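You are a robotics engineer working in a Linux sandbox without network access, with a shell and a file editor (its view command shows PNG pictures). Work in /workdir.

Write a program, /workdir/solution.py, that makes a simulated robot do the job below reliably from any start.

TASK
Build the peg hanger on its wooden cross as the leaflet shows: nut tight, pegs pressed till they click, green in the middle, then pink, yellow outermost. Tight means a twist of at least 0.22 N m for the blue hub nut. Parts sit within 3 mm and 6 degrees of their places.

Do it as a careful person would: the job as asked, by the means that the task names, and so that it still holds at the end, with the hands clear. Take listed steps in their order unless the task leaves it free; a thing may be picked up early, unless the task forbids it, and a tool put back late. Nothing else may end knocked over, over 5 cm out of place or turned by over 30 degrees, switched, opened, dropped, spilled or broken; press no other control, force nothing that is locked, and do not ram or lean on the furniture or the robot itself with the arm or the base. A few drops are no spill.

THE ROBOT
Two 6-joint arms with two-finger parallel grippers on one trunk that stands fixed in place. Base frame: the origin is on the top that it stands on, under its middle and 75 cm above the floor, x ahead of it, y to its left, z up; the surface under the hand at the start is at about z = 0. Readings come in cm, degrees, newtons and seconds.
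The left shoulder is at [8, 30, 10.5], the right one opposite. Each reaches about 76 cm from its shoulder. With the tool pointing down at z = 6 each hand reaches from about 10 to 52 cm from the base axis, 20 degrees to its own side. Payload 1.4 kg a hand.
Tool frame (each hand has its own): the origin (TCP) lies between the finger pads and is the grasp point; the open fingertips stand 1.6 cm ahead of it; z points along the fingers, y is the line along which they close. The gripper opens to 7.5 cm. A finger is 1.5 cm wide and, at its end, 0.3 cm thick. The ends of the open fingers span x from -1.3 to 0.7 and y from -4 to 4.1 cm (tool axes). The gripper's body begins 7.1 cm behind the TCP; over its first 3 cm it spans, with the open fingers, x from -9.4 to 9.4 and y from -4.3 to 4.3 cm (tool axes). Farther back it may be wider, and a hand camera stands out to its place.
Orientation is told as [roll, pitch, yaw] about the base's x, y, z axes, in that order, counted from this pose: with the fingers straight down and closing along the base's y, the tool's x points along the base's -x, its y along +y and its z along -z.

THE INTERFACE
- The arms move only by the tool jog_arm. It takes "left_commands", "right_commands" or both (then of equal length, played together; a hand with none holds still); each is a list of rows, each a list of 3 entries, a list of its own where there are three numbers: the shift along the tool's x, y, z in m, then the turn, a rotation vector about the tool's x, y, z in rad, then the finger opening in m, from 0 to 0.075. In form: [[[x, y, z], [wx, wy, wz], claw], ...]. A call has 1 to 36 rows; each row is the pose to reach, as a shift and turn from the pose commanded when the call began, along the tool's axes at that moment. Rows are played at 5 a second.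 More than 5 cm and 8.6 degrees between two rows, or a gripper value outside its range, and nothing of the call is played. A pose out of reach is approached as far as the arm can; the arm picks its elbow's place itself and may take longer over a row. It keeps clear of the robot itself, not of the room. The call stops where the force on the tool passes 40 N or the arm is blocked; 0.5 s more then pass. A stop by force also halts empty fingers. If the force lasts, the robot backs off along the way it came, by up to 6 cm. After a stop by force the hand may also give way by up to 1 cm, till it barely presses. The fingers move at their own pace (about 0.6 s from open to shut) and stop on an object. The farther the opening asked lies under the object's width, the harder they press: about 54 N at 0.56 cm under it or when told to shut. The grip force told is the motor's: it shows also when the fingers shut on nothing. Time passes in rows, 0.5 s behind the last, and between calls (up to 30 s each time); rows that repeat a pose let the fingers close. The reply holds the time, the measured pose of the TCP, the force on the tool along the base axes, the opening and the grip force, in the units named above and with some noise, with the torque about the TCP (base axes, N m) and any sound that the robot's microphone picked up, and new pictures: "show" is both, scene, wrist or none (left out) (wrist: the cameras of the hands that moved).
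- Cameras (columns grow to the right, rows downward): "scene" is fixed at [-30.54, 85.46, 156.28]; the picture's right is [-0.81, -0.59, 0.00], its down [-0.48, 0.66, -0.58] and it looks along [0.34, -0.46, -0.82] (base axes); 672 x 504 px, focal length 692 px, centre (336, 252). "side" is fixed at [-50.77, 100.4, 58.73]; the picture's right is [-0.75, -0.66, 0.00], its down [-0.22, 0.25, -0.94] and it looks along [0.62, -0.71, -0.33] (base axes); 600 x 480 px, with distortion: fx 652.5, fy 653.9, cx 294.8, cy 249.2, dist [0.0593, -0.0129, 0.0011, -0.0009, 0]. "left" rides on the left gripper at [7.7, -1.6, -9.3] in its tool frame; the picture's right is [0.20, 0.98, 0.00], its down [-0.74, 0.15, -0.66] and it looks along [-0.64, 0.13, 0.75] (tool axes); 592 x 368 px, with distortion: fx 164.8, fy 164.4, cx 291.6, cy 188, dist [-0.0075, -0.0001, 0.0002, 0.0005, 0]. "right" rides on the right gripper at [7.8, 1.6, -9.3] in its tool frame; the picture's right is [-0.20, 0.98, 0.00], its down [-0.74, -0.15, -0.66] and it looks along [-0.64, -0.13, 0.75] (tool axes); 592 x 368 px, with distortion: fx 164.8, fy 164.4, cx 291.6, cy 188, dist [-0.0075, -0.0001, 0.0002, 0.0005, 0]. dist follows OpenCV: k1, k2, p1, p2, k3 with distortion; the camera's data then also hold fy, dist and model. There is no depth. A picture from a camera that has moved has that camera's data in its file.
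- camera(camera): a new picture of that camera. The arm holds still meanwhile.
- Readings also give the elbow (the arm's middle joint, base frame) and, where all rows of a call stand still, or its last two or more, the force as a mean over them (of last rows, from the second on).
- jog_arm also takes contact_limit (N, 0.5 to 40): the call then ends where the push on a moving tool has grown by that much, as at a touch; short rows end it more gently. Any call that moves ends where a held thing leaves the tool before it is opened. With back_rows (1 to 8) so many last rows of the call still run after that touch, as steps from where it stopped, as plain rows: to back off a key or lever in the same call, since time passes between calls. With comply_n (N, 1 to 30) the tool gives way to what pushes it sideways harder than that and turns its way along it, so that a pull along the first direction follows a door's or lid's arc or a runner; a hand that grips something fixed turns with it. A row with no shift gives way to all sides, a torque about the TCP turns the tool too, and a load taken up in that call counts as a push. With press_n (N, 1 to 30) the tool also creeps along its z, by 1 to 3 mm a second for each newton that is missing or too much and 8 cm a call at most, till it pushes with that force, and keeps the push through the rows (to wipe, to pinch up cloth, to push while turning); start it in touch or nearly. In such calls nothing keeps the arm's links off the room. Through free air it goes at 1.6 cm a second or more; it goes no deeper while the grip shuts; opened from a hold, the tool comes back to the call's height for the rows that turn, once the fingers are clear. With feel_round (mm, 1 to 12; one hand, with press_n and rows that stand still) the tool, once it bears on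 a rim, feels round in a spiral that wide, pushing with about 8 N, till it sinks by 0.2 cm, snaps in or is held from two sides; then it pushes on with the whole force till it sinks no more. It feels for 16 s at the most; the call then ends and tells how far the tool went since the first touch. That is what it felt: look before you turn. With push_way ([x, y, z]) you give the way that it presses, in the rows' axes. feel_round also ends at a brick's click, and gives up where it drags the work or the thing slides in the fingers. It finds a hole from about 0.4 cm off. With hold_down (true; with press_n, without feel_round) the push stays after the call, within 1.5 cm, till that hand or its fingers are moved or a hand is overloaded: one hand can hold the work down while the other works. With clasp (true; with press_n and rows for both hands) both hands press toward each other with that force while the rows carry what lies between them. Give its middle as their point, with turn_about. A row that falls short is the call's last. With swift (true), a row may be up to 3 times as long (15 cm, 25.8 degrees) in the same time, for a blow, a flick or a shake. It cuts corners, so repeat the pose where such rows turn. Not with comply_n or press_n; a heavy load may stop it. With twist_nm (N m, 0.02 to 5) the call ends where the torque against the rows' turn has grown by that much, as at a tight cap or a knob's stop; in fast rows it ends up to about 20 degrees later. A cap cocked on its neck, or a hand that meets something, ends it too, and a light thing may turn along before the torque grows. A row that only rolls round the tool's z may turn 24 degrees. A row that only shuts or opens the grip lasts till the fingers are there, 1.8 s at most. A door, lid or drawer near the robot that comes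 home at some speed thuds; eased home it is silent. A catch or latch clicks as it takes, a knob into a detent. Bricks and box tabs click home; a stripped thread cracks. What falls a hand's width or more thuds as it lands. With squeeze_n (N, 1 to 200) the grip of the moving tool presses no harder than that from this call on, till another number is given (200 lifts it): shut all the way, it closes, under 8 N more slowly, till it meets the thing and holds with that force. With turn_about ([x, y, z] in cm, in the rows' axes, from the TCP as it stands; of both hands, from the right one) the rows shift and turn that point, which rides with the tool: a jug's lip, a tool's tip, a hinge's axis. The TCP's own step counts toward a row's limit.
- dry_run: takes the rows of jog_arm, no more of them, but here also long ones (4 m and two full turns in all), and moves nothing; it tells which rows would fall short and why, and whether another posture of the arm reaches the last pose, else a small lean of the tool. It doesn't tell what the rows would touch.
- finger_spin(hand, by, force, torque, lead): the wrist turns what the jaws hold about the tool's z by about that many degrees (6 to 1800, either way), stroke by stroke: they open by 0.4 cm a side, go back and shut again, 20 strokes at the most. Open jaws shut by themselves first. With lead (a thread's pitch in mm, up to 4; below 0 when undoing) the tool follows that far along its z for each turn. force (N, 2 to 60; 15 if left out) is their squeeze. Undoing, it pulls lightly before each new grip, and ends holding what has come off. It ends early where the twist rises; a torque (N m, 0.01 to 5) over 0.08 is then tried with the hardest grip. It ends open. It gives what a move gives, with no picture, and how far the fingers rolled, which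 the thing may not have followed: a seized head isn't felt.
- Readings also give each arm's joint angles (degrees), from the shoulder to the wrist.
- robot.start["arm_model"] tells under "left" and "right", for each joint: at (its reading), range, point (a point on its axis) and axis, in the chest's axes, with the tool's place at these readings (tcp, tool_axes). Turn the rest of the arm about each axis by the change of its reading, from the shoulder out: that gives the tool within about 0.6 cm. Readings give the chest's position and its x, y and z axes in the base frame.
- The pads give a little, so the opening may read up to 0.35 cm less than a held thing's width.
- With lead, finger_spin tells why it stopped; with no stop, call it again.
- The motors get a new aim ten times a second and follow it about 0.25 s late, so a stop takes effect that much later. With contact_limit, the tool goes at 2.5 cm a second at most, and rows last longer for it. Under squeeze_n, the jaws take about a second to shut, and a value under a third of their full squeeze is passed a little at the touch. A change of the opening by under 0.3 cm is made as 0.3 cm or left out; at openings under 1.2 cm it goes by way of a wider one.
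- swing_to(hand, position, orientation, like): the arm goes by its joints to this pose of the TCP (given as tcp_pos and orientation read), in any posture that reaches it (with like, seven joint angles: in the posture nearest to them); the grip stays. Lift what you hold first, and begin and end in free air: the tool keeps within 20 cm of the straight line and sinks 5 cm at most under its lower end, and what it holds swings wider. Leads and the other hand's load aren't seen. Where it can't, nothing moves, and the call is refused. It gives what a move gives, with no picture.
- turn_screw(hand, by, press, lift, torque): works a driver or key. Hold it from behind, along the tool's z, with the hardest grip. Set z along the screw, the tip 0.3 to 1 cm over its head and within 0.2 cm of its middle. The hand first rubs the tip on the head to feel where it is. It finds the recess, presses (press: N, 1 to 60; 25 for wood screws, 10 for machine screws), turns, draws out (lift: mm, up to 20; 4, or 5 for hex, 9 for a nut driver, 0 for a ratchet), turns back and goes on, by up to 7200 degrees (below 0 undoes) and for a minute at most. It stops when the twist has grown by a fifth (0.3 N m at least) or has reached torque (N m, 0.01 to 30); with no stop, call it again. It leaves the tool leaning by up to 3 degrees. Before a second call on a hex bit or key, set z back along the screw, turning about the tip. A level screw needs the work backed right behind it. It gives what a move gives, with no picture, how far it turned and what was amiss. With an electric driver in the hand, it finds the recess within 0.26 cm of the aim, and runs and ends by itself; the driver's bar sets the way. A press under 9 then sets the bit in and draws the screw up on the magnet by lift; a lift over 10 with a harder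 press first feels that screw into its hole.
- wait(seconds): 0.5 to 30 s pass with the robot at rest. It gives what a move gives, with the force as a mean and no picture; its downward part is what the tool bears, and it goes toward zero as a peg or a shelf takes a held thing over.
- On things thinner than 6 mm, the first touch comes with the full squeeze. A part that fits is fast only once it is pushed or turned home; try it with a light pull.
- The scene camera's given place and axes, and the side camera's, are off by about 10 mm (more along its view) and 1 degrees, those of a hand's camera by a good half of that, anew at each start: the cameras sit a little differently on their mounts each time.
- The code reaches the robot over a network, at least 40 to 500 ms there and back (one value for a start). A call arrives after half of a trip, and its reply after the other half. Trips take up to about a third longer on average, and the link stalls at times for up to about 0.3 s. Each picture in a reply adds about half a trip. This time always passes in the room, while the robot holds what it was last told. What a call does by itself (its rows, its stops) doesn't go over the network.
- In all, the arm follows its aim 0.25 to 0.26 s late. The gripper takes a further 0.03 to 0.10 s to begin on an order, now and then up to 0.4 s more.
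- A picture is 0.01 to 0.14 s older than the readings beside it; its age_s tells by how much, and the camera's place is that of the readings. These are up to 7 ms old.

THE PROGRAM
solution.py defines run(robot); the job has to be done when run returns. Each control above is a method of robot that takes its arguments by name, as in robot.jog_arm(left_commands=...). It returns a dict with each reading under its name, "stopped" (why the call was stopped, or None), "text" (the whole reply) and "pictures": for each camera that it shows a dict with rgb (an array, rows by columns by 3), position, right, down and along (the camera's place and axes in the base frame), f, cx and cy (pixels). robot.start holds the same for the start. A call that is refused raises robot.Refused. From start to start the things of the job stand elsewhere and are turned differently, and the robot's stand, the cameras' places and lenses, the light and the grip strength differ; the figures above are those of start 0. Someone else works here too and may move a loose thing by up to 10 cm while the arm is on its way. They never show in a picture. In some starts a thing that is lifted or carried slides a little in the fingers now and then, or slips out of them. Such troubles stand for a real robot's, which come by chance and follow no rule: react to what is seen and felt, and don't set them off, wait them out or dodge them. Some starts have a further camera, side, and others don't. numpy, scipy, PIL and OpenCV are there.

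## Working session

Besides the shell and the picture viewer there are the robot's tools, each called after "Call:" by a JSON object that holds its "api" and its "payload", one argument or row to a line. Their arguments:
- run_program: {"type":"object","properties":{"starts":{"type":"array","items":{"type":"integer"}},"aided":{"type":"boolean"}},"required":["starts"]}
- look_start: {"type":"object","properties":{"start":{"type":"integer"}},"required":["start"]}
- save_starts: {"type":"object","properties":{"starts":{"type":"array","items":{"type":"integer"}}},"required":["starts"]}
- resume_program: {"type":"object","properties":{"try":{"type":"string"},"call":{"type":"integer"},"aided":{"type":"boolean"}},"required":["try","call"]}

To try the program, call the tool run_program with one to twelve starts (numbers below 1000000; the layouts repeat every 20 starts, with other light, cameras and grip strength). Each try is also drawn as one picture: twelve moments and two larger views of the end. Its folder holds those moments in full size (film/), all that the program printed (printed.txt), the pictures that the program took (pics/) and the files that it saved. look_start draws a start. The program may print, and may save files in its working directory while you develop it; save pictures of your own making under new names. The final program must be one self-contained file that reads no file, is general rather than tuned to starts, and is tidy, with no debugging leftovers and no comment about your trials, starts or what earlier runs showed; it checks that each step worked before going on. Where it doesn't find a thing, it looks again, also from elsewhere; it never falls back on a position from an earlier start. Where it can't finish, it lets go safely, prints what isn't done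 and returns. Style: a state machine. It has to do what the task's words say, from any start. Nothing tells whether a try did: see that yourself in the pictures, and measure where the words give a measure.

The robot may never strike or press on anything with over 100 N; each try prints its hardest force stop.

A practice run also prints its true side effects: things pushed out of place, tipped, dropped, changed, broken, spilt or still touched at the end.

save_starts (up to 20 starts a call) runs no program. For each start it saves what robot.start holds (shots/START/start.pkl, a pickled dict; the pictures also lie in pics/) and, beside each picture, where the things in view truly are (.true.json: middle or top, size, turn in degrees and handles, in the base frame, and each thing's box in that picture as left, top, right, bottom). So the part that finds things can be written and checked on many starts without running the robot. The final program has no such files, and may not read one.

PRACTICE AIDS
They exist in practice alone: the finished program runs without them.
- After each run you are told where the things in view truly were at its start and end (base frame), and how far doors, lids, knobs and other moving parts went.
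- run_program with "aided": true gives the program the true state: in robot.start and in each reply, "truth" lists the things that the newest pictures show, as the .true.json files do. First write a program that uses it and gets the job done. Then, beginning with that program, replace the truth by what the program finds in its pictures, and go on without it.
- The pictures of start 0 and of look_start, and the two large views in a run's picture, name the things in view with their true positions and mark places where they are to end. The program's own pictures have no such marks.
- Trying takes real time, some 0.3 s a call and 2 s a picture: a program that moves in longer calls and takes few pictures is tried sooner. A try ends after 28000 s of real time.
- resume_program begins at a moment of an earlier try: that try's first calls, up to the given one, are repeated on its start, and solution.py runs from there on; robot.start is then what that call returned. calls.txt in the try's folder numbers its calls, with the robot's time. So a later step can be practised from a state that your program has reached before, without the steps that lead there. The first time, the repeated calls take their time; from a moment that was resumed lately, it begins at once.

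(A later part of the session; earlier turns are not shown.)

Call:
{"api": "run_program", "payload": {
  "starts": [21,24,26,27,29,31,34,35,38,36],
  "aided": true
}}

```text
start 21: the program ran to its end; ended at 980 s after 460 calls; force stops 0; side effects: none; picture: runs/012_start21/film.png
truly, at the start (base frame, cm): white hanger arm middle [33.2, 27.0, 2.7], turned 0.0 degrees; white hanger arm middle [40.2, 36.1, 2.2], turned 145.0 degrees; white hanger arm middle [37.6, 44.7, 1.8], turned 6.0 degrees; white hanger arm middle [22.1, 46.1, 1.6], turned 143.0 degrees; blue hub nut middle [18.7, 27.1, 2.3], turned -59.0 degrees; green hanger peg middle [36.5, -16.0, 4.5], turned -90.0 degrees; pink hanger peg middle [22.5, -10.0, 4.5], turned -90.0 degrees; pink hanger peg middle [22.5, -22.0, 4.5], turned -90.0 degrees; pink hanger peg middle [29.5, -16.0, 4.5], turned -90.0 degrees; pink hanger peg middle [36.5, -22.0, 4.5], turned -90.0 degrees; yellow hanger peg middle [22.5, -16.0, 4.5], turned -90.0 degrees; yellow hanger peg middle [29.5, -10.0, 4.5], turned -90.0 degrees; yellow hanger peg middle [29.5, -22.0, 4.5], turned -90.0 degrees; yellow hanger peg middle [36.5, -10.0, 4.5], turned -90.0 degrees; pale blue wash basin middle [53.0, -43.7, 5.0], turned -90.0 degrees; small orange t-shirt middle [52.9, -44.6, 3.6], its own corners (two of the hem, then the upper outer ends) [[61.5, -43.2, 0.6], [53.7, -45.0, 0.5], [48.1, -34.7, 0.5], [58.6, -52.0, 0.5]], the middle of its top edge [43.9, -41.8, 0.6], 21% lying open
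truly, at the end (base frame, cm): white hanger arm middle [37.2, 9.2, 9.3], turned 3.0 degrees; white hanger arm middle [22.9, 9.1, 9.3], turned 180.0 degrees; white hanger arm middle [29.8, 1.8, 9.3], turned -93.0 degrees; white hanger arm middle [29.9, 16.2, 9.3], turned 92.0 degrees; blue hub nut middle [30.0, 9.0, 10.8], turned 80.0 degrees; green hanger peg middle [30.0, 9.0, 14.6], turned -91.0 degrees; pink hanger peg middle [36.8, 9.1, 12.5], turned 3.0 degrees; pink hanger peg middle [29.9, 15.8, 12.5], turned -88.0 degrees; pink hanger peg middle [29.8, 2.2, 12.5], turned -92.0 degrees; pink hanger peg middle [23.3, 9.1, 12.5], turned 0.0 degrees; yellow hanger peg middle [41.8, 9.4, 12.5], turned 3.0 degrees; yellow hanger peg middle [29.6, -2.8, 12.5], turned -92.0 degrees; yellow hanger peg middle [18.3, 9.1, 12.5], turned 0.0 degrees; yellow hanger peg middle [29.7, 20.8, 12.5], turned -88.0 degrees; clothes peg jaw middle [27.1, -67.8, 11.0], turned to -0.0 degrees (shut 0.0, open 18.0); clothes peg middle [28.2, -67.8, 11.0], turned -89.0 degrees
truly, parts that move: clothes peg jaw turns from 0 (shut) to 18 (open) degrees: -0 at the start, -0 to -0 on the way, -0 at the end
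The hanger is built.
END t=980 calls=460 cpu=198 rss=277 setbacks=0.3 {}

start 24: the program ran to its end; ended at 1764 s after 557 calls; force stops 0; side effects: none; picture: runs/012_start24/film.png
truly, at the start (base frame, cm): white hanger arm middle [33.2, 17.0, 2.7], turned 0.0 degrees; white hanger arm middle [14.5, 31.1, 0.7], turned 92.0 degrees; white hanger arm middle [33.2, 26.0, 2.7], turned 0.0 degrees; white hanger arm middle [33.0, 34.5, 1.8], turned 12.0 degrees; blue hub nut middle [20.1, 17.3, 2.3], turned 55.0 degrees; green hanger peg middle [36.5, -26.0, 4.5], turned -90.0 degrees; pink hanger peg middle [22.5, -20.0, 4.5], turned -90.0 degrees; pink hanger peg middle [22.5, -32.0, 4.5], turned -90.0 degrees; pink hanger peg middle [29.5, -26.0, 4.5], turned -90.0 degrees; pink hanger peg middle [36.5, -32.0, 4.5], turned -90.0 degrees; yellow hanger peg middle [22.5, -26.0, 4.5], turned -90.0 degrees; yellow hanger peg middle [29.5, -20.0, 4.5], turned -90.0 degrees; yellow hanger peg middle [29.5, -32.0, 4.5], turned -90.0 degrees; yellow hanger peg middle [36.5, -20.0, 4.5], turned -90.0 degrees; pale blue wash basin middle [53.0, -53.7, 5.0], turned -90.0 degrees; small orange t-shirt middle [52.9, -54.6, 3.6], its own corners (two of the hem, then the upper outer ends) [[61.5, -53.2, 0.6], [53.7, -55.0, 0.5], [48.1, -44.7, 0.5], [58.6, -62.0, 0.5]], the middle of its top edge [43.9, -51.8, 0.6], 21% lying open
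truly, at the end (base frame, cm): white hanger arm middle [30.1, 6.2, 9.3], turned 88.0 degrees; white hanger arm middle [37.4, -9.8, 1.4], turned 120.0 degrees; white hanger arm middle [30.2, -8.1, 9.3], turned -88.0 degrees; white hanger arm middle [37.2, -1.0, 9.3], turned -2.0 degrees; blue hub nut middle [20.1, 17.3, 2.3], turned 55.0 degrees; green hanger peg middle [36.5, -26.0, 4.5], turned -90.0 degrees; pink hanger peg middle [22.5, -20.0, 4.5], turned -90.0 degrees; pink hanger peg middle [22.5, -32.0, 4.5], turned -90.0 degrees; pink hanger peg middle [29.5, -26.0, 4.5], turned -90.0 degrees; pink hanger peg middle [36.5, -32.0, 4.5], turned -90.0 degrees; yellow hanger peg middle [22.5, -26.0, 4.5], turned -90.0 degrees; yellow hanger peg middle [29.5, -20.0, 4.5], turned -90.0 degrees; yellow hanger peg middle [29.5, -32.0, 4.5], turned -90.0 degrees; yellow hanger peg middle [36.5, -20.0, 4.5], turned -90.0 degrees; small orange t-shirt middle [52.9, -54.6, 3.6], its own corners (two of the hem, then the upper outer ends) [[61.5, -53.2, 0.6], [53.7, -55.0, 0.5], [48.1, -44.7, 0.5], [58.6, -62.0, 0.5]], the middle of its top edge [43.9, -51.8, 0.6], 21% lying open; pale blue wash basin middle [53.0, -53.7, 5.0], turned -90.0 degrees
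Not done: a white arm is not on; a blue nut is not on; a green peg is not on; a pink peg is not on; a pink peg is not on; a pink peg is not on; a pink
END t=1764 calls=557 cpu=444 rss=273 setbacks=8.1 {'SET_DOWN: the right hand finds no clear way': 1}

start 26: the program ran to its end; ended at 1116 s after 486 calls; force stops 0; side effects: none; picture: runs/012_start26/film.png
truly, at the start (base frame, cm): white hanger arm middle [33.2, 12.0, 2.7], turned 0.0 degrees; white hanger arm middle [33.2, 16.5, 2.7], turned 0.0 degrees; white hanger arm middle [24.7, 15.6, 1.8], turned -85.0 degrees; white hanger arm middle [32.2, 23.9, 2.3], turned -62.0 degrees; blue hub nut middle [17.9, 19.5, 2.3], turned 111.0 degrees; green hanger peg middle [36.5, -31.0, 4.5], turned -90.0 degrees; pink hanger peg middle [22.5, -25.0, 4.5], turned -90.0 degrees; pink hanger peg middle [22.5, -37.0, 4.5], turned -90.0 degrees; pink hanger peg middle [29.5, -31.0, 4.5], turned -90.0 degrees; pink hanger peg middle [36.5, -37.0, 4.5], turned -90.0 degrees; yellow hanger peg middle [22.5, -31.0, 4.5], turned -90.0 degrees; yellow hanger peg middle [29.5, -25.0, 4.5], turned -90.0 degrees; yellow hanger peg middle [29.5, -37.0, 4.5], turned -90.0 degrees; yellow hanger peg middle [36.5, -25.0, 4.5], turned -90.0 degrees; blue hanger hub middle [30.0, -6.0, 5.9], turned -90.0 degrees; peg hanger board middle [30.0, -6.0, 4.1], turned -90.0 degrees
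truly, at the end (base frame, cm): white hanger arm middle [30.0, 1.0, 9.3], turned 91.0 degrees; white hanger arm middle [29.8, -13.3, 9.3], turned -90.0 degrees; white hanger arm middle [22.8, -6.0, 9.3], turned -180.0 degrees; white hanger arm middle [37.1, -6.3, 9.3], turned -2.0 degrees; blue hub nut middle [30.0, -6.1, 10.9], turned -58.0 degrees; green hanger peg middle [30.0, -6.1, 14.6], turned -92.0 degrees; pink hanger peg middle [29.8, -12.9, 12.5], turned -90.0 degrees; pink hanger peg middle [23.2, -6.0, 12.5], turned 0.0 degrees; pink hanger peg middle [36.8, -6.3, 12.5], turned -1.0 degrees; pink hanger peg middle [30.0, 0.7, 12.5], turned 88.0 degrees; yellow hanger peg middle [18.2, -6.0, 12.5], turned -180.0 degrees; yellow hanger peg middle [29.8, -17.9, 12.5], turned -90.0 degrees; yellow hanger peg middle [29.9, 5.7, 12.5], turned 89.0 degrees; yellow hanger peg middle [41.8, -6.5, 12.5], turned 179.0 degrees; small orange t-shirt middle [52.9, -59.6, 3.6], its own corners (two of the hem, then the upper outer ends) [[61.5, -58.2, 0.6], [53.7, -60.0, 0.5], [48.1, -49.7, 0.5], [58.6, -67.0, 0.5]], the middle of its top edge [43.9, -56.8, 0.6], 21% lying open; pale blue wash basin middle [53.0, -58.7, 5.0], turned -90.0 degrees
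The hanger is built.
END t=1116 calls=485 cpu=196 rss=273 setbacks=2.9 {'SCREW: the nut is not seen on the bolt': 1, 'ALIGN: jog_arm was refused: the rows must be a list of 1 to 36 entries': 1}

start 27: the program ran to its end; ended at 1180 s after 447 calls; force stops 0; side effects: none; picture: runs/012_start27/film.png
truly, at the start (base frame, cm): white hanger arm middle [25.0, 32.4, 1.8], turned -82.0 degrees; white hanger arm middle [39.3, 40.4, 1.0], turned 3.0 degrees; white hanger arm middle [35.2, 36.2, 1.0], turned 0.0 degrees; white hanger arm middle [34.4, 25.9, 2.6], turned -139.0 degrees; blue hub nut middle [20.8, 19.6, 2.1], turned -157.0 degrees; green hanger peg middle [41.5, -26.0, 4.5], turned -90.0 degrees; pink hanger peg middle [27.5, -20.0, 4.5], turned -90.0 degrees; pink hanger peg middle [27.5, -32.0, 4.5], turned -90.0 degrees; pink hanger peg middle [34.5, -26.0, 4.5], turned -90.0 degrees; pink hanger peg middle [41.5, -32.0, 4.5], turned -90.0 degrees; yellow hanger peg middle [27.5, -26.0, 4.5], turned -90.0 degrees; yellow hanger peg middle [34.5, -20.0, 4.5], turned -90.0 degrees; yellow hanger peg middle [34.5, -32.0, 4.5], turned -90.0 degrees; yellow hanger peg middle [41.5, -20.0, 4.5], turned -90.0 degrees; blue hanger hub middle [35.0, -1.0, 5.9], turned -90.0 degrees; peg hanger board middle [35.0, -1.0, 4.1], turned -90.0 degrees
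truly, at the end (base frame, cm): white hanger arm middle [42.1, -1.4, 9.3], turned -2.0 degrees; white hanger arm middle [34.8, -8.2, 9.3], turned -90.0 degrees; white hanger arm middle [27.9, -1.0, 9.3], turned -179.0 degrees; white hanger arm middle [35.3, 6.1, 9.3], turned 89.0 degrees; blue hub nut middle [35.0, -1.1, 10.8], turned 153.0 degrees; green hanger peg middle [35.0, -1.1, 14.6], turned -92.0 degrees; pink hanger peg middle [41.8, -1.4, 12.5], turned -180.0 degrees; pink hanger peg middle [28.2, -1.0, 12.5], turned -178.0 degrees; pink hanger peg middle [35.3, 5.7, 12.5], turned -90.0 degrees; pink hanger peg middle [34.8, -7.9, 12.5], turned 89.0 degrees; yellow hanger peg middle [35.4, 10.7, 12.5], turned -91.0 degrees; yellow hanger peg middle [46.8, -1.6, 12.5], turned 179.0 degrees; yellow hanger peg middle [34.8, -12.9, 12.5], turned 90.0 degrees; yellow hanger peg middle [23.2, -1.0, 12.5], turned 1.0 degrees; clothes peg jaw middle [23.8, -77.9, 11.0], turned to -0.0 degrees (shut 0.0, open 18.0); clothes peg middle [24.9, -77.9, 11.0], turned -92.0 degrees
truly, parts that move: clothes peg jaw turns from 0 (shut) to 18 (open) degrees: -0 at the start, -0 to -0 on the way, -0 at the end
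The hanger is built.
END t=1180 calls=447 cpu=191 rss=273 setbacks=0.5 {}

start 29: the program ran to its end; ended at 1241 s after 591 calls; force stops 0; side effects: none; picture: runs/012_start29/film.png
truly, at the start (base frame, cm): white hanger arm middle [27.2, 47.0, 2.4], turned 1.0 degrees; white hanger arm middle [33.2, 36.5, 2.7], turned 0.0 degrees; white hanger arm middle [30.6, 51.4, 1.0], turned -4.0 degrees; white hanger arm middle [17.1, 43.6, 1.8], turned -4.0 degrees; blue hub nut middle [17.1, 32.2, 2.3], turned 171.0 degrees; green hanger peg middle [36.5, -11.0, 4.5], turned -90.0 degrees; pink hanger peg middle [22.5, -5.0, 4.5], turned -90.0 degrees; pink hanger peg middle [22.5, -17.0, 4.5], turned -90.0 degrees; pink hanger peg middle [29.5, -11.0, 4.5], turned -90.0 degrees; pink hanger peg middle [36.5, -17.0, 4.5], turned -90.0 degrees; yellow hanger peg middle [22.5, -11.0, 4.5], turned -90.0 degrees; yellow hanger peg middle [29.5, -5.0, 4.5], turned -90.0 degrees; yellow hanger peg middle [29.5, -17.0, 4.5], turned -90.0 degrees; yellow hanger peg middle [36.5, -5.0, 4.5], turned -90.0 degrees; small orange t-shirt middle [52.9, -39.6, 3.6], its own corners (two of the hem, then the upper outer ends) [[61.5, -38.2, 0.6], [53.7, -40.0, 0.5], [48.1, -29.7, 0.5], [58.6, -47.0, 0.5]], the middle of its top edge [43.9, -36.8, 0.6], 21% lying open; blue hanger hub middle [30.0, 14.0, 5.9], turned -90.0 degrees
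truly, at the end (base frame, cm): white hanger arm middle [29.6, 7.2, 9.3], turned -91.0 degrees; white hanger arm middle [36.9, 14.1, 9.3], turned -1.0 degrees; white hanger arm middle [22.6, 14.3, 9.3], turned -178.0 degrees; white hanger arm middle [29.9, 21.5, 9.3], turned 89.0 degrees; blue hub nut middle [29.7, 14.3, 10.8], turned -100.0 degrees; green hanger peg middle [36.2, -10.8, 4.5], turned -90.0 degrees; pink hanger peg middle [22.3, -4.8, 4.5], turned -90.0 degrees; pink hanger peg middle [22.3, -16.8, 4.5], turned -90.0 degrees; pink hanger peg middle [29.2, -10.8, 4.5], turned -90.0 degrees; pink hanger peg middle [36.2, -16.8, 4.5], turned -90.0 degrees; yellow hanger peg middle [22.3, -10.8, 4.5], turned -90.0 degrees; yellow hanger peg middle [29.3, -4.8, 4.5], turned -90.0 degrees; yellow hanger peg middle [29.2, -16.8, 4.5], turned -90.0 degrees; yellow hanger peg middle [36.2, -4.8, 4.5], turned -90.0 degrees; clothes peg jaw middle [27.1, -62.8, 11.0], turned to -0.0 degrees (shut 0.0, open 18.0); clothes peg middle [28.2, -62.8, 11.0], turned -89.0 degrees
truly, parts that move: clothes peg jaw turns from 0 (shut) to 18 (open) degrees: -0 at the start, -0 to -0 on the way, -0 at the end
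Not done: a green peg is not on; a pink peg is not on; a pink peg is not on; a pink peg is not on; a pink peg is not on; a yellow peg is not on; a yel
END t=1241 calls=591 cpu=148 rss=272 setbacks=8.8 {'TIGHTEN: stopped in row 2 (left hand): the held thing left the tool; the commanded pose is now the measured one': 5}

start 31: the program ran to its end; ended at 1294 s after 688 calls; force stops 0; side effects: none; picture: runs/012_start31/film.png
truly, at the start (base frame, cm): white hanger arm middle [31.3, 26.8, 2.2], turned -123.0 degrees; white hanger arm middle [35.3, 42.0, 1.4], turned -26.0 degrees; white hanger arm middle [44.0, 28.7, 2.4], turned -167.0 degrees; white hanger arm middle [44.5, 34.7, 2.3], turned -161.0 degrees; blue hub nut middle [22.2, 27.5, 2.3], turned 29.0 degrees; green hanger peg middle [41.5, -21.0, 4.5], turned -90.0 degrees; pink hanger peg middle [27.5, -15.0, 4.5], turned -90.0 degrees; pink hanger peg middle [27.5, -27.0, 4.5], turned -90.0 degrees; pink hanger peg middle [34.5, -21.0, 4.5], turned -90.0 degrees; pink hanger peg middle [41.5, -27.0, 4.5], turned -90.0 degrees; yellow hanger peg middle [27.5, -21.0, 4.5], turned -90.0 degrees; yellow hanger peg middle [34.5, -15.0, 4.5], turned -90.0 degrees; yellow hanger peg middle [34.5, -27.0, 4.5], turned -90.0 degrees; yellow hanger peg middle [41.5, -15.0, 4.5], turned -90.0 degrees; blue hanger hub middle [35.0, 4.0, 5.9], turned -90.0 degrees; pale blue wash basin middle [58.0, -48.7, 5.0], turned -90.0 degrees
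truly, at the end (base frame, cm): white hanger arm middle [34.8, -3.0, 9.3], turned -91.0 degrees; white hanger arm middle [42.2, 3.8, 9.3], turned -3.0 degrees; white hanger arm middle [35.2, 11.3, 9.3], turned 90.0 degrees; white hanger arm middle [27.9, 4.4, 9.3], turned 179.0 degrees; blue hub nut middle [35.0, 4.1, 10.8], turned -167.0 degrees; green hanger peg middle [35.0, 4.1, 14.6], turned -90.0 degrees; pink hanger peg middle [41.8, 3.8, 12.5], turned -3.0 degrees; pink hanger peg middle [28.2, 4.4, 12.5], turned -180.0 degrees; pink hanger peg middle [35.2, 10.9, 12.5], turned -91.0 degrees; pink hanger peg middle [34.8, -2.7, 12.5], turned 89.0 degrees; yellow hanger peg middle [35.3, 15.9, 12.5], turned -90.0 degrees; yellow hanger peg middle [46.8, 3.6, 12.5], turned 178.0 degrees; yellow hanger peg middle [34.7, -7.7, 12.5], turned 89.0 degrees; yellow hanger peg middle [23.2, 4.5, 12.5], turned 179.0 degrees; clothes peg middle [24.9, -72.9, 11.0], turned -92.0 degrees; clothes peg jaw middle [23.8, -72.9, 11.0], turned to -0.0 degrees (shut 0.0, open 18.0)
truly, parts that move: clothes peg jaw turns from 0 (shut) to 18 (open) degrees: -0 at the start, -0 to -0 on the way, -0 at the end
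The hanger is built.
END t=1294 calls=688 cpu=241 rss=278 setbacks=6.6 {}

start 34: the program ran to its end; ended at 1153 s after 445 calls; force stops 0; side effects: none; picture: runs/012_start34/film.png
truly, at the start (base frame, cm): white hanger arm middle [26.4, 22.4, 2.3], turned -170.0 degrees; white hanger arm middle [26.0, 41.7, 1.0], turned 3.0 degrees; white hanger arm middle [38.6, 24.6, 2.4], turned -66.0 degrees; white hanger arm middle [40.0, 42.1, 1.5], turned -39.0 degrees; blue hub nut middle [18.8, 33.2, 2.3], turned 61.0 degrees; green hanger peg middle [36.5, -21.0, 4.5], turned -90.0 degrees; pink hanger peg middle [22.5, -15.0, 4.5], turned -90.0 degrees; pink hanger peg middle [22.5, -27.0, 4.5], turned -90.0 degrees; pink hanger peg middle [29.5, -21.0, 4.5], turned -90.0 degrees; pink hanger peg middle [36.5, -27.0, 4.5], turned -90.0 degrees; yellow hanger peg middle [22.5, -21.0, 4.5], turned -90.0 degrees; yellow hanger peg middle [29.5, -15.0, 4.5], turned -90.0 degrees; yellow hanger peg middle [29.5, -27.0, 4.5], turned -90.0 degrees; yellow hanger peg middle [36.5, -15.0, 4.5], turned -90.0 degrees; pale blue wash basin middle [53.0, -48.7, 5.0], turned -90.0 degrees; small orange t-shirt middle [52.9, -49.6, 3.6], its own corners (two of the hem, then the upper outer ends) [[61.5, -48.2, 0.6], [53.7, -50.0, 0.5], [48.1, -39.7, 0.5], [58.6, -57.0, 0.5]], the middle of its top edge [43.9, -46.8, 0.6], 21% lying open
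truly, at the end (base frame, cm): white hanger arm middle [30.2, 11.2, 9.3], turned 90.0 degrees; white hanger arm middle [22.8, 4.1, 9.3], turned -180.0 degrees; white hanger arm middle [37.1, 3.8, 9.3], turned 0.0 degrees; white hanger arm middle [29.8, -3.1, 9.3], turned -90.0 degrees; blue hub nut middle [30.0, 4.0, 10.8], turned -179.0 degrees; green hanger peg middle [30.0, 4.0, 14.6], turned -90.0 degrees; pink hanger peg middle [36.8, 3.8, 12.5], turned -1.0 degrees; pink hanger peg middle [23.2, 4.1, 12.5], turned -180.0 degrees; pink hanger peg middle [30.2, 10.8, 12.5], turned -89.0 degrees; pink hanger peg middle [29.8, -2.8, 12.5], turned -91.0 degrees; yellow hanger peg middle [30.2, 15.8, 12.5], turned -90.0 degrees; yellow hanger peg middle [29.8, -7.8, 12.5], turned -90.0 degrees; yellow hanger peg middle [18.2, 4.1, 12.5], turned 0.0 degrees; yellow hanger peg middle [41.8, 3.8, 12.5], turned -1.0 degrees; clothes peg jaw middle [27.1, -72.8, 11.0], turned to -0.0 degrees (shut 0.0, open 18.0); clothes peg middle [24.3, -72.9, 11.0], turned -91.0 degrees
truly, parts that move: clothes peg jaw turns from 0 (shut) to 18 (open) degrees: -0 at the start, -0 to -0 on the way, -0 at the end
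The hanger is built.
END t=1153 calls=445 cpu=201 rss=273 setbacks=2.5 {'FETCH: the fingers do not get over the yellow peg': 1}

start 35: the program ran to its end; ended at 1258 s after 357 calls; force stops 0; side effects: none; picture: runs/012_start35/film.png
truly, at the start (base frame, cm): white hanger arm middle [33.2, 12.0, 2.7], turned 0.0 degrees; white hanger arm middle [35.4, 27.6, 1.4], turned -88.0 degrees; white hanger arm middle [20.0, 28.5, 1.8], turned 112.0 degrees; white hanger arm middle [15.4, 14.2, 1.6], turned -122.0 degrees; blue hub nut middle [28.8, 32.1, 1.9], turned 165.0 degrees; green hanger peg middle [36.5, -31.0, 4.5], turned -90.0 degrees; pink hanger peg middle [22.5, -25.0, 4.5], turned -90.0 degrees; pink hanger peg middle [22.5, -37.0, 4.5], turned -90.0 degrees; pink hanger peg middle [29.5, -31.0, 4.5], turned -90.0 degrees; pink hanger peg middle [36.5, -37.0, 4.5], turned -90.0 degrees; yellow hanger peg middle [22.5, -31.0, 4.5], turned -90.0 degrees; yellow hanger peg middle [29.5, -25.0, 4.5], turned -90.0 degrees; yellow hanger peg middle [29.5, -37.0, 4.5], turned -90.0 degrees; yellow hanger peg middle [36.5, -25.0, 4.5], turned -90.0 degrees; blue hanger hub middle [30.0, -6.0, 5.9], turned -90.0 degrees; peg hanger leaflet middle [56.5, -9.5, 13.3], turned -91.0 degrees
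truly, at the end (base frame, cm): white hanger arm middle [37.1, -6.1, 9.3], turned -1.0 degrees; white hanger arm middle [37.7, -18.6, 1.4], turned -60.0 degrees; white hanger arm middle [30.0, 1.1, 9.3], turned 89.0 degrees; white hanger arm middle [29.9, -13.2, 9.3], turned -91.0 degrees; blue hub nut middle [28.8, 32.2, 1.9], turned 164.0 degrees; green hanger peg middle [36.5, -31.0, 4.5], turned -90.0 degrees; pink hanger peg middle [22.5, -25.0, 4.5], turned -90.0 degrees; pink hanger peg middle [22.5, -37.0, 4.5], turned -90.0 degrees; pink hanger peg middle [29.5, -31.0, 4.5], turned -90.0 degrees; pink hanger peg middle [36.5, -37.0, 4.5], turned -90.0 degrees; yellow hanger peg middle [22.5, -31.0, 4.5], turned -90.0 degrees; yellow hanger peg middle [29.5, -25.0, 4.5], turned -90.0 degrees; yellow hanger peg middle [29.5, -37.0, 4.5], turned -90.0 degrees; yellow hanger peg middle [33.0, -25.9, 2.0], turned -72.0 degrees; small orange t-shirt middle [52.9, -59.6, 3.6], its own corners (two of the hem, then the upper outer ends) [[61.5, -58.2, 0.6], [53.7, -60.0, 0.5], [48.1, -49.7, 0.5], [58.6, -67.0, 0.5]], the middle of its top edge [43.9, -56.8, 0.6], 21% lying open; pale blue wash basin middle [53.0, -58.7, 5.0], turned -90.0 degrees
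Not done: a white arm is not on; a blue nut is not on; a green peg is not on; a pink peg is not on; a pink peg is not on; a pink peg is not on; a pink
END t=1258 calls=357 cpu=322 rss=272 setbacks=8.1 {'FETCH: the fingers did not shut squarely on the white arm': 1, 'CHOOSE: no white arm lies where a hand can take it': 1, 'SET_DOWN: the right hand finds no clear way': 1}

start 38: the program ran to its end; ended at 541 s after 150 calls; force stops 0; side effects: none; picture: runs/012_start38/film.png
truly, at the start (base frame, cm): white hanger arm middle [29.7, 39.0, 1.4], turned -120.0 degrees; white hanger arm middle [35.1, 17.6, 2.4], turned 130.0 degrees; white hanger arm middle [19.2, 33.6, 1.8], turned 100.0 degrees; white hanger arm middle [39.0, 36.4, 1.6], turned 142.0 degrees; blue hub nut middle [23.8, 18.4, 2.3], turned 167.0 degrees; green hanger peg middle [36.5, -26.0, 4.5], turned -90.0 degrees; pink hanger peg middle [22.5, -20.0, 4.5], turned -90.0 degrees; pink hanger peg middle [22.5, -32.0, 4.5], turned -90.0 degrees; pink hanger peg middle [29.5, -26.0, 4.5], turned -90.0 degrees; pink hanger peg middle [36.5, -32.0, 4.5], turned -90.0 degrees; yellow hanger peg middle [22.5, -26.0, 4.5], turned -90.0 degrees; yellow hanger peg middle [29.5, -20.0, 4.5], turned -90.0 degrees; yellow hanger peg middle [29.5, -32.0, 4.5], turned -90.0 degrees; yellow hanger peg middle [36.5, -20.0, 4.5], turned -90.0 degrees; pale blue wash basin middle [53.0, -53.7, 5.0], turned -90.0 degrees; small orange t-shirt middle [52.9, -54.6, 3.6], its own corners (two of the hem, then the upper outer ends) [[61.5, -53.2, 0.6], [53.7, -55.0, 0.5], [48.1, -44.7, 0.5], [58.6, -62.0, 0.5]], the middle of its top edge [43.9, -51.8, 0.6], 21% lying open
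truly, at the end (base frame, cm): white hanger arm middle [30.1, 6.1, 9.3], turned 89.0 degrees; white hanger arm middle [23.4, 10.7, 1.4], turned 29.0 degrees; white hanger arm middle [37.2, -1.2, 9.3], turned -1.0 degrees; white hanger arm middle [29.8, -8.2, 9.3], turned -92.0 degrees; blue hub nut middle [23.8, 18.4, 2.3], turned 167.0 degrees; green hanger peg middle [36.5, -26.0, 4.5], turned -90.0 degrees; pink hanger peg middle [22.5, -20.0, 4.5], turned -90.0 degrees; pink hanger peg middle [22.5, -32.0, 4.5], turned -90.0 degrees; pink hanger peg middle [29.5, -26.0, 4.5], turned -90.0 degrees; pink hanger peg middle [36.5, -32.0, 4.5], turned -90.0 degrees; yellow hanger peg middle [22.5, -26.0, 4.5], turned -90.0 degrees; yellow hanger peg middle [29.5, -20.0, 4.5], turned -90.0 degrees; yellow hanger peg middle [29.5, -32.0, 4.5], turned -90.0 degrees; yellow hanger peg middle [36.5, -20.0, 4.5], turned -90.0 degrees; clothes peg middle [28.2, -77.8, 11.0], turned -89.0 degrees; clothes peg middle [24.3, -77.9, 11.0], turned -91.0 degrees
Not done: a white arm is not on; a blue nut is not on; a green peg is not on; a pink peg is not on; a pink peg is not on; a pink peg is not on; a pink
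END t=541 calls=150 cpu=246 rss=273 setbacks=13.1 {'FETCH: the fingers did not shut squarely on the white arm': 1, 'SET_DOWN: the left hand finds no clear way': 1, 'CHOOSE: no white arm is to be seen': 1}

start 36: the program ran to its end; ended at 1238 s after 617 calls; force stops 0; side effects: none; picture: runs/012_start36/film.png
truly, at the start (base frame, cm): white hanger arm middle [38.2, 22.0, 2.7], turned 0.0 degrees; white hanger arm middle [44.9, 42.8, 1.0], turned 11.0 degrees; white hanger arm middle [43.4, 31.7, 2.5], turned 59.0 degrees; white hanger arm middle [31.1, 38.6, 1.8], turned -176.0 degrees; blue hub nut middle [20.3, 23.1, 2.0], turned -14.0 degrees; green hanger peg middle [41.5, -21.0, 4.5], turned -90.0 degrees; pink hanger peg middle [27.5, -15.0, 4.5], turned -90.0 degrees; pink hanger peg middle [27.5, -27.0, 4.5], turned -90.0 degrees; pink hanger peg middle [34.5, -21.0, 4.5], turned -90.0 degrees; pink hanger peg middle [41.5, -27.0, 4.5], turned -90.0 degrees; yellow hanger peg middle [27.5, -21.0, 4.5], turned -90.0 degrees; yellow hanger peg middle [34.5, -15.0, 4.5], turned -90.0 degrees; yellow hanger peg middle [34.5, -27.0, 4.5], turned -90.0 degrees; yellow hanger peg middle [41.5, -15.0, 4.5], turned -90.0 degrees; blue hanger hub middle [35.0, 4.0, 5.9], turned -90.0 degrees; pale blue wash basin middle [58.0, -48.7, 5.0], turned -90.0 degrees
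truly, at the end (base frame, cm): white hanger arm middle [27.9, 4.0, 9.3], turned -178.0 degrees; white hanger arm middle [35.0, -3.1, 9.3], turned -89.0 degrees; white hanger arm middle [42.2, 3.8, 9.3], turned -2.0 degrees; white hanger arm middle [35.2, 11.2, 9.3], turned 89.0 degrees; blue hub nut middle [35.0, 4.1, 10.8], turned -176.0 degrees; green hanger peg middle [35.0, 4.1, 14.6], turned -90.0 degrees; pink hanger peg middle [41.8, 3.9, 12.5], turned -2.0 degrees; pink hanger peg middle [35.0, -2.7, 12.5], turned -90.0 degrees; pink hanger peg middle [35.1, 10.9, 12.5], turned -91.0 degrees; pink hanger peg middle [41.5, -26.9, 4.5], turned -89.0 degrees; yellow hanger peg middle [27.5, -21.0, 4.5], turned -90.0 degrees; yellow hanger peg middle [34.5, -15.0, 4.5], turned -90.0 degrees; yellow hanger peg middle [34.5, -27.0, 4.5], turned -90.0 degrees; yellow hanger peg middle [41.5, -15.0, 4.5], turned -90.0 degrees; clothes peg middle [24.9, -72.9, 11.0], turned -92.0 degrees; clothes peg jaw middle [28.3, -73.0, 11.0], turned to -0.0 degrees (shut 0.0, open 18.0)
truly, parts that move: clothes peg jaw turns from 0 (shut) to 18 (open) degrees: -0 at the start, -0 to -0 on the way, -0 at the end
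Not done: a pink peg is not on; a yellow peg is not on; a yellow peg is not on; a yellow peg is not on; a yellow peg is not on
END t=1238 calls=617 cpu=252 rss=275 setbacks=8.4 {'FETCH: the fingers do not get down to the white arm': 1, 'FINISH: the left hand has fallen short': 2}
```

```bash
cd /workdir && export OMP_NUM_THREADS=1 && python dev/q.py 12 24 35 38 | cut -c1-170 | awk 'length>0' | head -120
```

```text
== 24
 SURV
n=11 l white  c1.9 lean 8/8: C OOR 0.04 0.05 P.. 0.05
n=33 r white  c3.3 lean 37/36:
n=35 r white  c3.5 lean 32/32: C 0.23 0.15 P.. g 0.45(z+0.3) C g 0.03 0.11 P.. 0.06
n=66 l white  c1.5 lean 16/16: C g 0.18 g 0.01 C 0.02 0.04 0.07 0.10 0.09 P.. 0.04
n=94 l white D c21.0 lean 10/10: SET_ g SURV OOR
n=122 r white D c20.2 lean 21/21: SET_ SURV
n=145 r white D c18.4 lean 11/11: SET_ SURV
n=168 r white D c22.1 lean 18/18: SET_ SURV
n=192 r white D c18.3 lean 3/3: SET_
  !! SET_DOWN: the right hand finds no clear way SET_ SURV
n=217 r white D c18.3 lean 1/1: SET_ SURV
n=238 r white D c19.7 lean 9/9: SET_ SURV
n=259 r white D c18.0 lean 1/1: SET_ SURV
n=280 r white D c17.7 lean 1/1: ?r SET_ SURV
n=303 r white D c17.9 lean 1/1: ?r SET_ SURV
n=324 r white D c17.9 lean 1/1: ?r SET_ SURV
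n=345 r white D c18.0 lean 1/1: SET_ SURV
n=368 r white D c18.7 lean 3/3: SET_ SURV
n=391 r white D c17.7 lean 1/1: ?r SET_ SURV
n=412 r white D c17.8 lean 1/1: ?r SET_ SURV
n=433 r white D c17.8 lean 1/1: ?r SET_ SURV
n=455 r white D c17.8 lean 1/1: SET_ SURV
n=476 r white D c18.0 lean 2/2: SET_ SURV
n=497 r white D c17.7 lean 1/1: ?r SET_ SURV
n=519 r white D c18.0 lean 1/1: ?r SET_ SURV
n=540 r white D c17.7 lean 1/1: ?r SET_
  !! Not done: a white arm is not on; a blue nut is not on; a green peg is not on; a pink peg is not on; a pink peg is not on; a pink p
  !! END t=1764 calls=557 cpu=444 rss=273 setbacks=8.1 {'SET_DOWN: the right hand finds no clear way': 1}
== 35
 SURV
n=11 r white  c2.1 lean 10/8: C 0.07 0.06 P.. 0.11
n=31 l white  c1.1 lean 1/0: C 0.07(z+0.2) 0.01 0.03 0.04 P.. 0.04
n=54 r white  c1.8 lean 12/4: C 0.03 0.06 P.. 0.02
n=75 l white D c18.5 lean 4/4:
  !! FETCH: the fingers did not shut squarely on the white arm SURV
n=87 l white D c19.7 lean 7/7: SET_ SURV
n=111 r white D c17.6 lean 1/1: SET_ OOR SURV
n=132 r white D c23.9 lean 18/18:
  !! CHOOSE: no white arm lies where a hand can take it SURV
n=139 r white D c22.7 lean 16/16:
n=143 r white D c17.9 lean 1/1: SET_
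  !! SET_DOWN: the right hand finds no clear way SET_ OOR SURV
n=165 r white D c24.6 lean 19/19:
n=167 r white D c18.4 lean 1/1: SET_ SURV
n=189 r white D c18.0 lean 1/1: SET_ SURV
n=212 r white D c18.3 lean 3/3: SET_ SURV
n=233 r white D c17.5 lean 1/1: SET_ SURV
n=254 r white D c18.3 lean 3/3: SET_ SURV OOR
n=277 r white D c18.2 lean 5/5: SET_ g SURV
n=298 r white D c18.3 lean 3/3: SET_ SURV
n=320 r white D c17.3 lean 1/1: SET_ SURV
n=341 r white D c17.4 lean 3/3: SET_
  !! Not done: a white arm is not on; a blue nut is not on; a green peg is not on; a pink peg is not on; a pink peg is not on; a pink p
  !! END t=1258 calls=357 cpu=322 rss=272 setbacks=8.1 {'FETCH: the fingers did not shut squarely on the white arm': 1, 'CHOOSE: no whi
== 38
 SURV
n=11 l white  c2.5 lean 12/12: C 0.04 0.08 0.03 P.. 0.09
n=31 l white  c0.7 lean 3/4: C 0.01 0.06 0.06 0.05 P.. 0.04
n=53 r white D c23.2 lean 36/36:
n=55 r white D c8.4 lean 23/4:
n=57 r white D c7.4 lean 24/8:
  !! FETCH: the fingers did not shut squarely on the white arm SURV
n=69 l white D c8.5 lean 45/20:
n=70 l white D c19.5 lean 8/8: SET_
  !! SET_DOWN: the left hand finds no clear way SET_ SURV
n=109 l white D c6.2 lean 22/16: SET_
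n=124 r white  c2.3 lean 16/16: C g 0.09 0.04 0.05 0.05 P.. 0.05
  !! CHOOSE: no white arm is to be seen
  !! Not done: a white arm is not on; a blue nut is not on; a green peg is not on; a pink peg is not on; a pink peg is not on; a pink p
  !! END t=541 calls=150 cpu=246 rss=273 setbacks=13.1 {'FETCH: the fingers did not shut squarely on the white arm': 1, 'SET_DOWN: the 
```

```bash
cd /workdir && for k in 21 29; do echo == $k; awk '/^TIGHTEN/{f=1} /^CHOOSE/{f=0} f' runs/012_start$k/trace.txt | sed 's/M \[[^,]*,[^,]*,/M/; s/F \[[^]]*\]//' | cut -c1-110 | head -48; done
```

```text
== 21
TIGHTEN n=181 t=438 cpu=97 
    shut 184 3.28 50.2
    turn 185 yaw 104.1 M 0.07]  [(10.9, 99.0), (5.9, -91.0)]
    turn 186 yaw 101.1 M 0.16]  [(10.9, 96.0), (5.9, -93.0)]
    turn 187 yaw 99.6 M 0.17]  [(10.9, 95.0), (5.9, -93.0)]
    turn 188 yaw 98.3 M 0.36]  [(10.9, 94.0), (5.9, -94.0)]
    turn 189 yaw 96.8 M 0.34]  [(10.9, 92.0), (5.9, -94.0)]
    turn 190 yaw 93.5 M 0.11]  [(10.9, 89.0), (5.9, -93.0)]
    turn 191 yaw 90.7 M 0.24]  [(10.9, 86.0), (5.9, -93.0)]
    turn 192 yaw 88.8 M 0.25]  [(10.9, 84.0), (5.9, -94.0)]
    turn 193 yaw 87.2 M 0.28]  [(10.9, 82.0), (5.9, -94.0)]
    turn 194 yaw 85.4 M 0.37]  [(10.9, 81.0), (5.9, -94.0)]
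    turn 195 yaw 83.9 M 0.4]  [(10.9, 79.0), (5.9, -94.0)]
    turn 196 yaw 82.7 M 0.47]  [(10.9, 78.0), (5.9, -94.0)]
    turn 197 yaw 81.3 M 0.49]  [(10.9, 77.0), (5.9, -94.0)]
    turn 198 yaw 81.3 M 0.38]  [(10.9, 77.0), (5.9, -94.0)]
    turn 199 yaw 81.5 M 0.17]  [(10.9, 77.0), (5.9, -94.0)]
    turn 200 yaw 82.0 M 0.04]  [(10.9, 77.0), (5.9, -93.0)]
    turn 202 yaw 82.9 M -0.03]  [(10.9, 78.0), (5.9, -93.0)]
    turn 204 yaw 83.6 M -0.11]  [(10.9, 78.0), (5.9, -92.0)]
    turn 206 yaw 84.5 M -0.04]  [(10.9, 79.0), (5.9, -91.0)]
== 29
TIGHTEN n=212 t=617 cpu=115 
    shut 216 3.2 56.5
    turn 217 yaw 111.6 M 0.08]  [(10.9, -56.0), (5.9, -93.0)]
    turn 218 yaw 109.5 M 0.32]  [(10.9, -58.0), (5.9, -94.0)]
    turn 219 yaw 108.0 M 0.38]  [(10.9, -59.0), (5.9, -94.0)]
    turn 220 yaw 105.1 M 0.15]  [(10.9, -62.0), (5.9, -94.0)]
    turn 221 yaw 103.0 M 0.2]  [(10.9, -64.0), (5.9, -93.0)]
    turn 222 yaw 101.3 M 0.21]  [(10.9, -65.0), (5.9, -94.0)]
    turn 223 yaw 99.5 M 0.25]  [(10.9, -67.0), (5.9, -94.0)]
    turn 224 yaw 97.9 M 0.31]  [(10.9, -69.0), (5.9, -94.0)]
    turn 225 yaw 96.3 M 0.34]  [(10.9, -70.0), (5.9, -94.0)]
    turn 226 yaw 94.4 M 0.39]  [(10.9, -72.0), (5.9, -94.0)]
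    turn 227 yaw 92.8 M 0.48]  [(10.9, -73.0), (5.9, -94.0)]
    turn 228 yaw 90.8 M 0.48]  [(10.9, -75.0), (5.9, -94.0)]
    turn 229 yaw 89.3 M 0.54]  [(10.9, -76.0), (5.9, -94.0)]
    turn 230 yaw 87.5 M 0.56]  [(10.9, -77.0), (5.9, -94.0)]
    turn 231 yaw 85.9 M 0.6]  [(10.9, -79.0), (5.9, -94.0)]
    turn 232 yaw 84.0 M 0.64]  [(10.9, -80.0), (5.9, -94.0)]
    turn 233 yaw 82.4 M 0.73]  [(10.9, -82.0), (5.9, -94.0)]
    turn 234 yaw 80.9 M 0.78]  [(10.9, -83.0), (5.9, -94.0)]
    turn 235 yaw 78.9 M 0.84]  [(10.9, -84.0), (5.9, -94.0)]
    turn 236 yaw 77.5 M 0.88]  [(10.9, -86.0), (5.9, -94.0)]
    turn 237 yaw 76.0 M 0.94]  [(10.9, -87.0), (5.9, -94.0)]
    turn 238 yaw 74.1 M 1.03]  [(10.9, -88.0), (5.9, -94.0)]
    turn 239 yaw 72.4 M 1.0]  [(10.9, -89.0), (5.9, -94.0)]
    turn 240 yaw 70.8 M 1.05]  [(10.9, -90.0), (5.9, -94.0)]
    turn 241 yaw 68.6 M 1.07]  [(10.9, -91.0), (5.9, -94.0)]
    turn 242 yaw 66.1 M 1.0]  [(10.9, -91.0), (5.9, -94.0)]
    turn 243 yaw 63.6 M 0.91]  [(10.9, -91.0), (5.9, -94.0)]
    turn 244 yaw 61.1 M 0.78]  [(10.9, -91.0), (5.9, -94.0)]
    turn 245 yaw 58.5 M 0.72]  [(10.9, -91.0), (5.9, -94.0)]
    turn 246 yaw 55.5 M 0.57]  [(10.9, -91.0), (5.9, -94.0)]
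    turn 247 yaw 53.2 M 0.54]  [(10.9, -91.0), (5.9, -94.0)]
    turn 248 yaw 50.8 M 0.48]  [(10.9, -91.0), (5.9, -94.0)]
    turn 249 yaw 48.6 M 0.44]  [(10.9, -91.0), (5.9, -94.0)]
    turn 250 yaw 47.1 M 0.53]  [(10.9, -91.0), (5.9, -94.0)]
    turn 251 yaw 45.6 M 0.65]  [(10.9, -91.0), (5.9, -94.0)]
    turn 252 yaw 43.7 M 0.65]  [(10.9, -91.0), (5.9, -94.0)]
    turn 253 yaw 42.3 M 0.7]  [(10.9, -91.0), (5.9, -94.0)]
    turn 254 yaw 41.1 M 0.86]  [(10.9, -91.0), (5.9, -94.0)]
    turn 255 yaw 39.5 M 0.91]  [(10.9, -92.0), (5.9, -94.0)]
    turn 256 yaw 38.4 M 1.02]  [(10.9, -92.0), (5.9, -94.0)]
    turn 257 yaw 38.4 M 0.79]  [(10.9, -92.0), (5.9, -94.0)]
    turn 258 yaw 38.5 M 0.66]  [(10.9, -92.0), (5.9, -94.0)]
    turn 259 yaw 38.7 M 0.47]  [(10.9, -92.0), (5.9, -94.0)]
    turn 260 yaw 39.1 M 0.28]  [(10.9, -91.0), (5.9, -94.0)]
    turn 261 yaw 39.3 M 0.15]  [(10.9, -91.0), (5.9, -94.0)]
    turn 262 yaw 39.7 M -0.01]  [(10.9, -91.0), (5.9, -93.0)]
```

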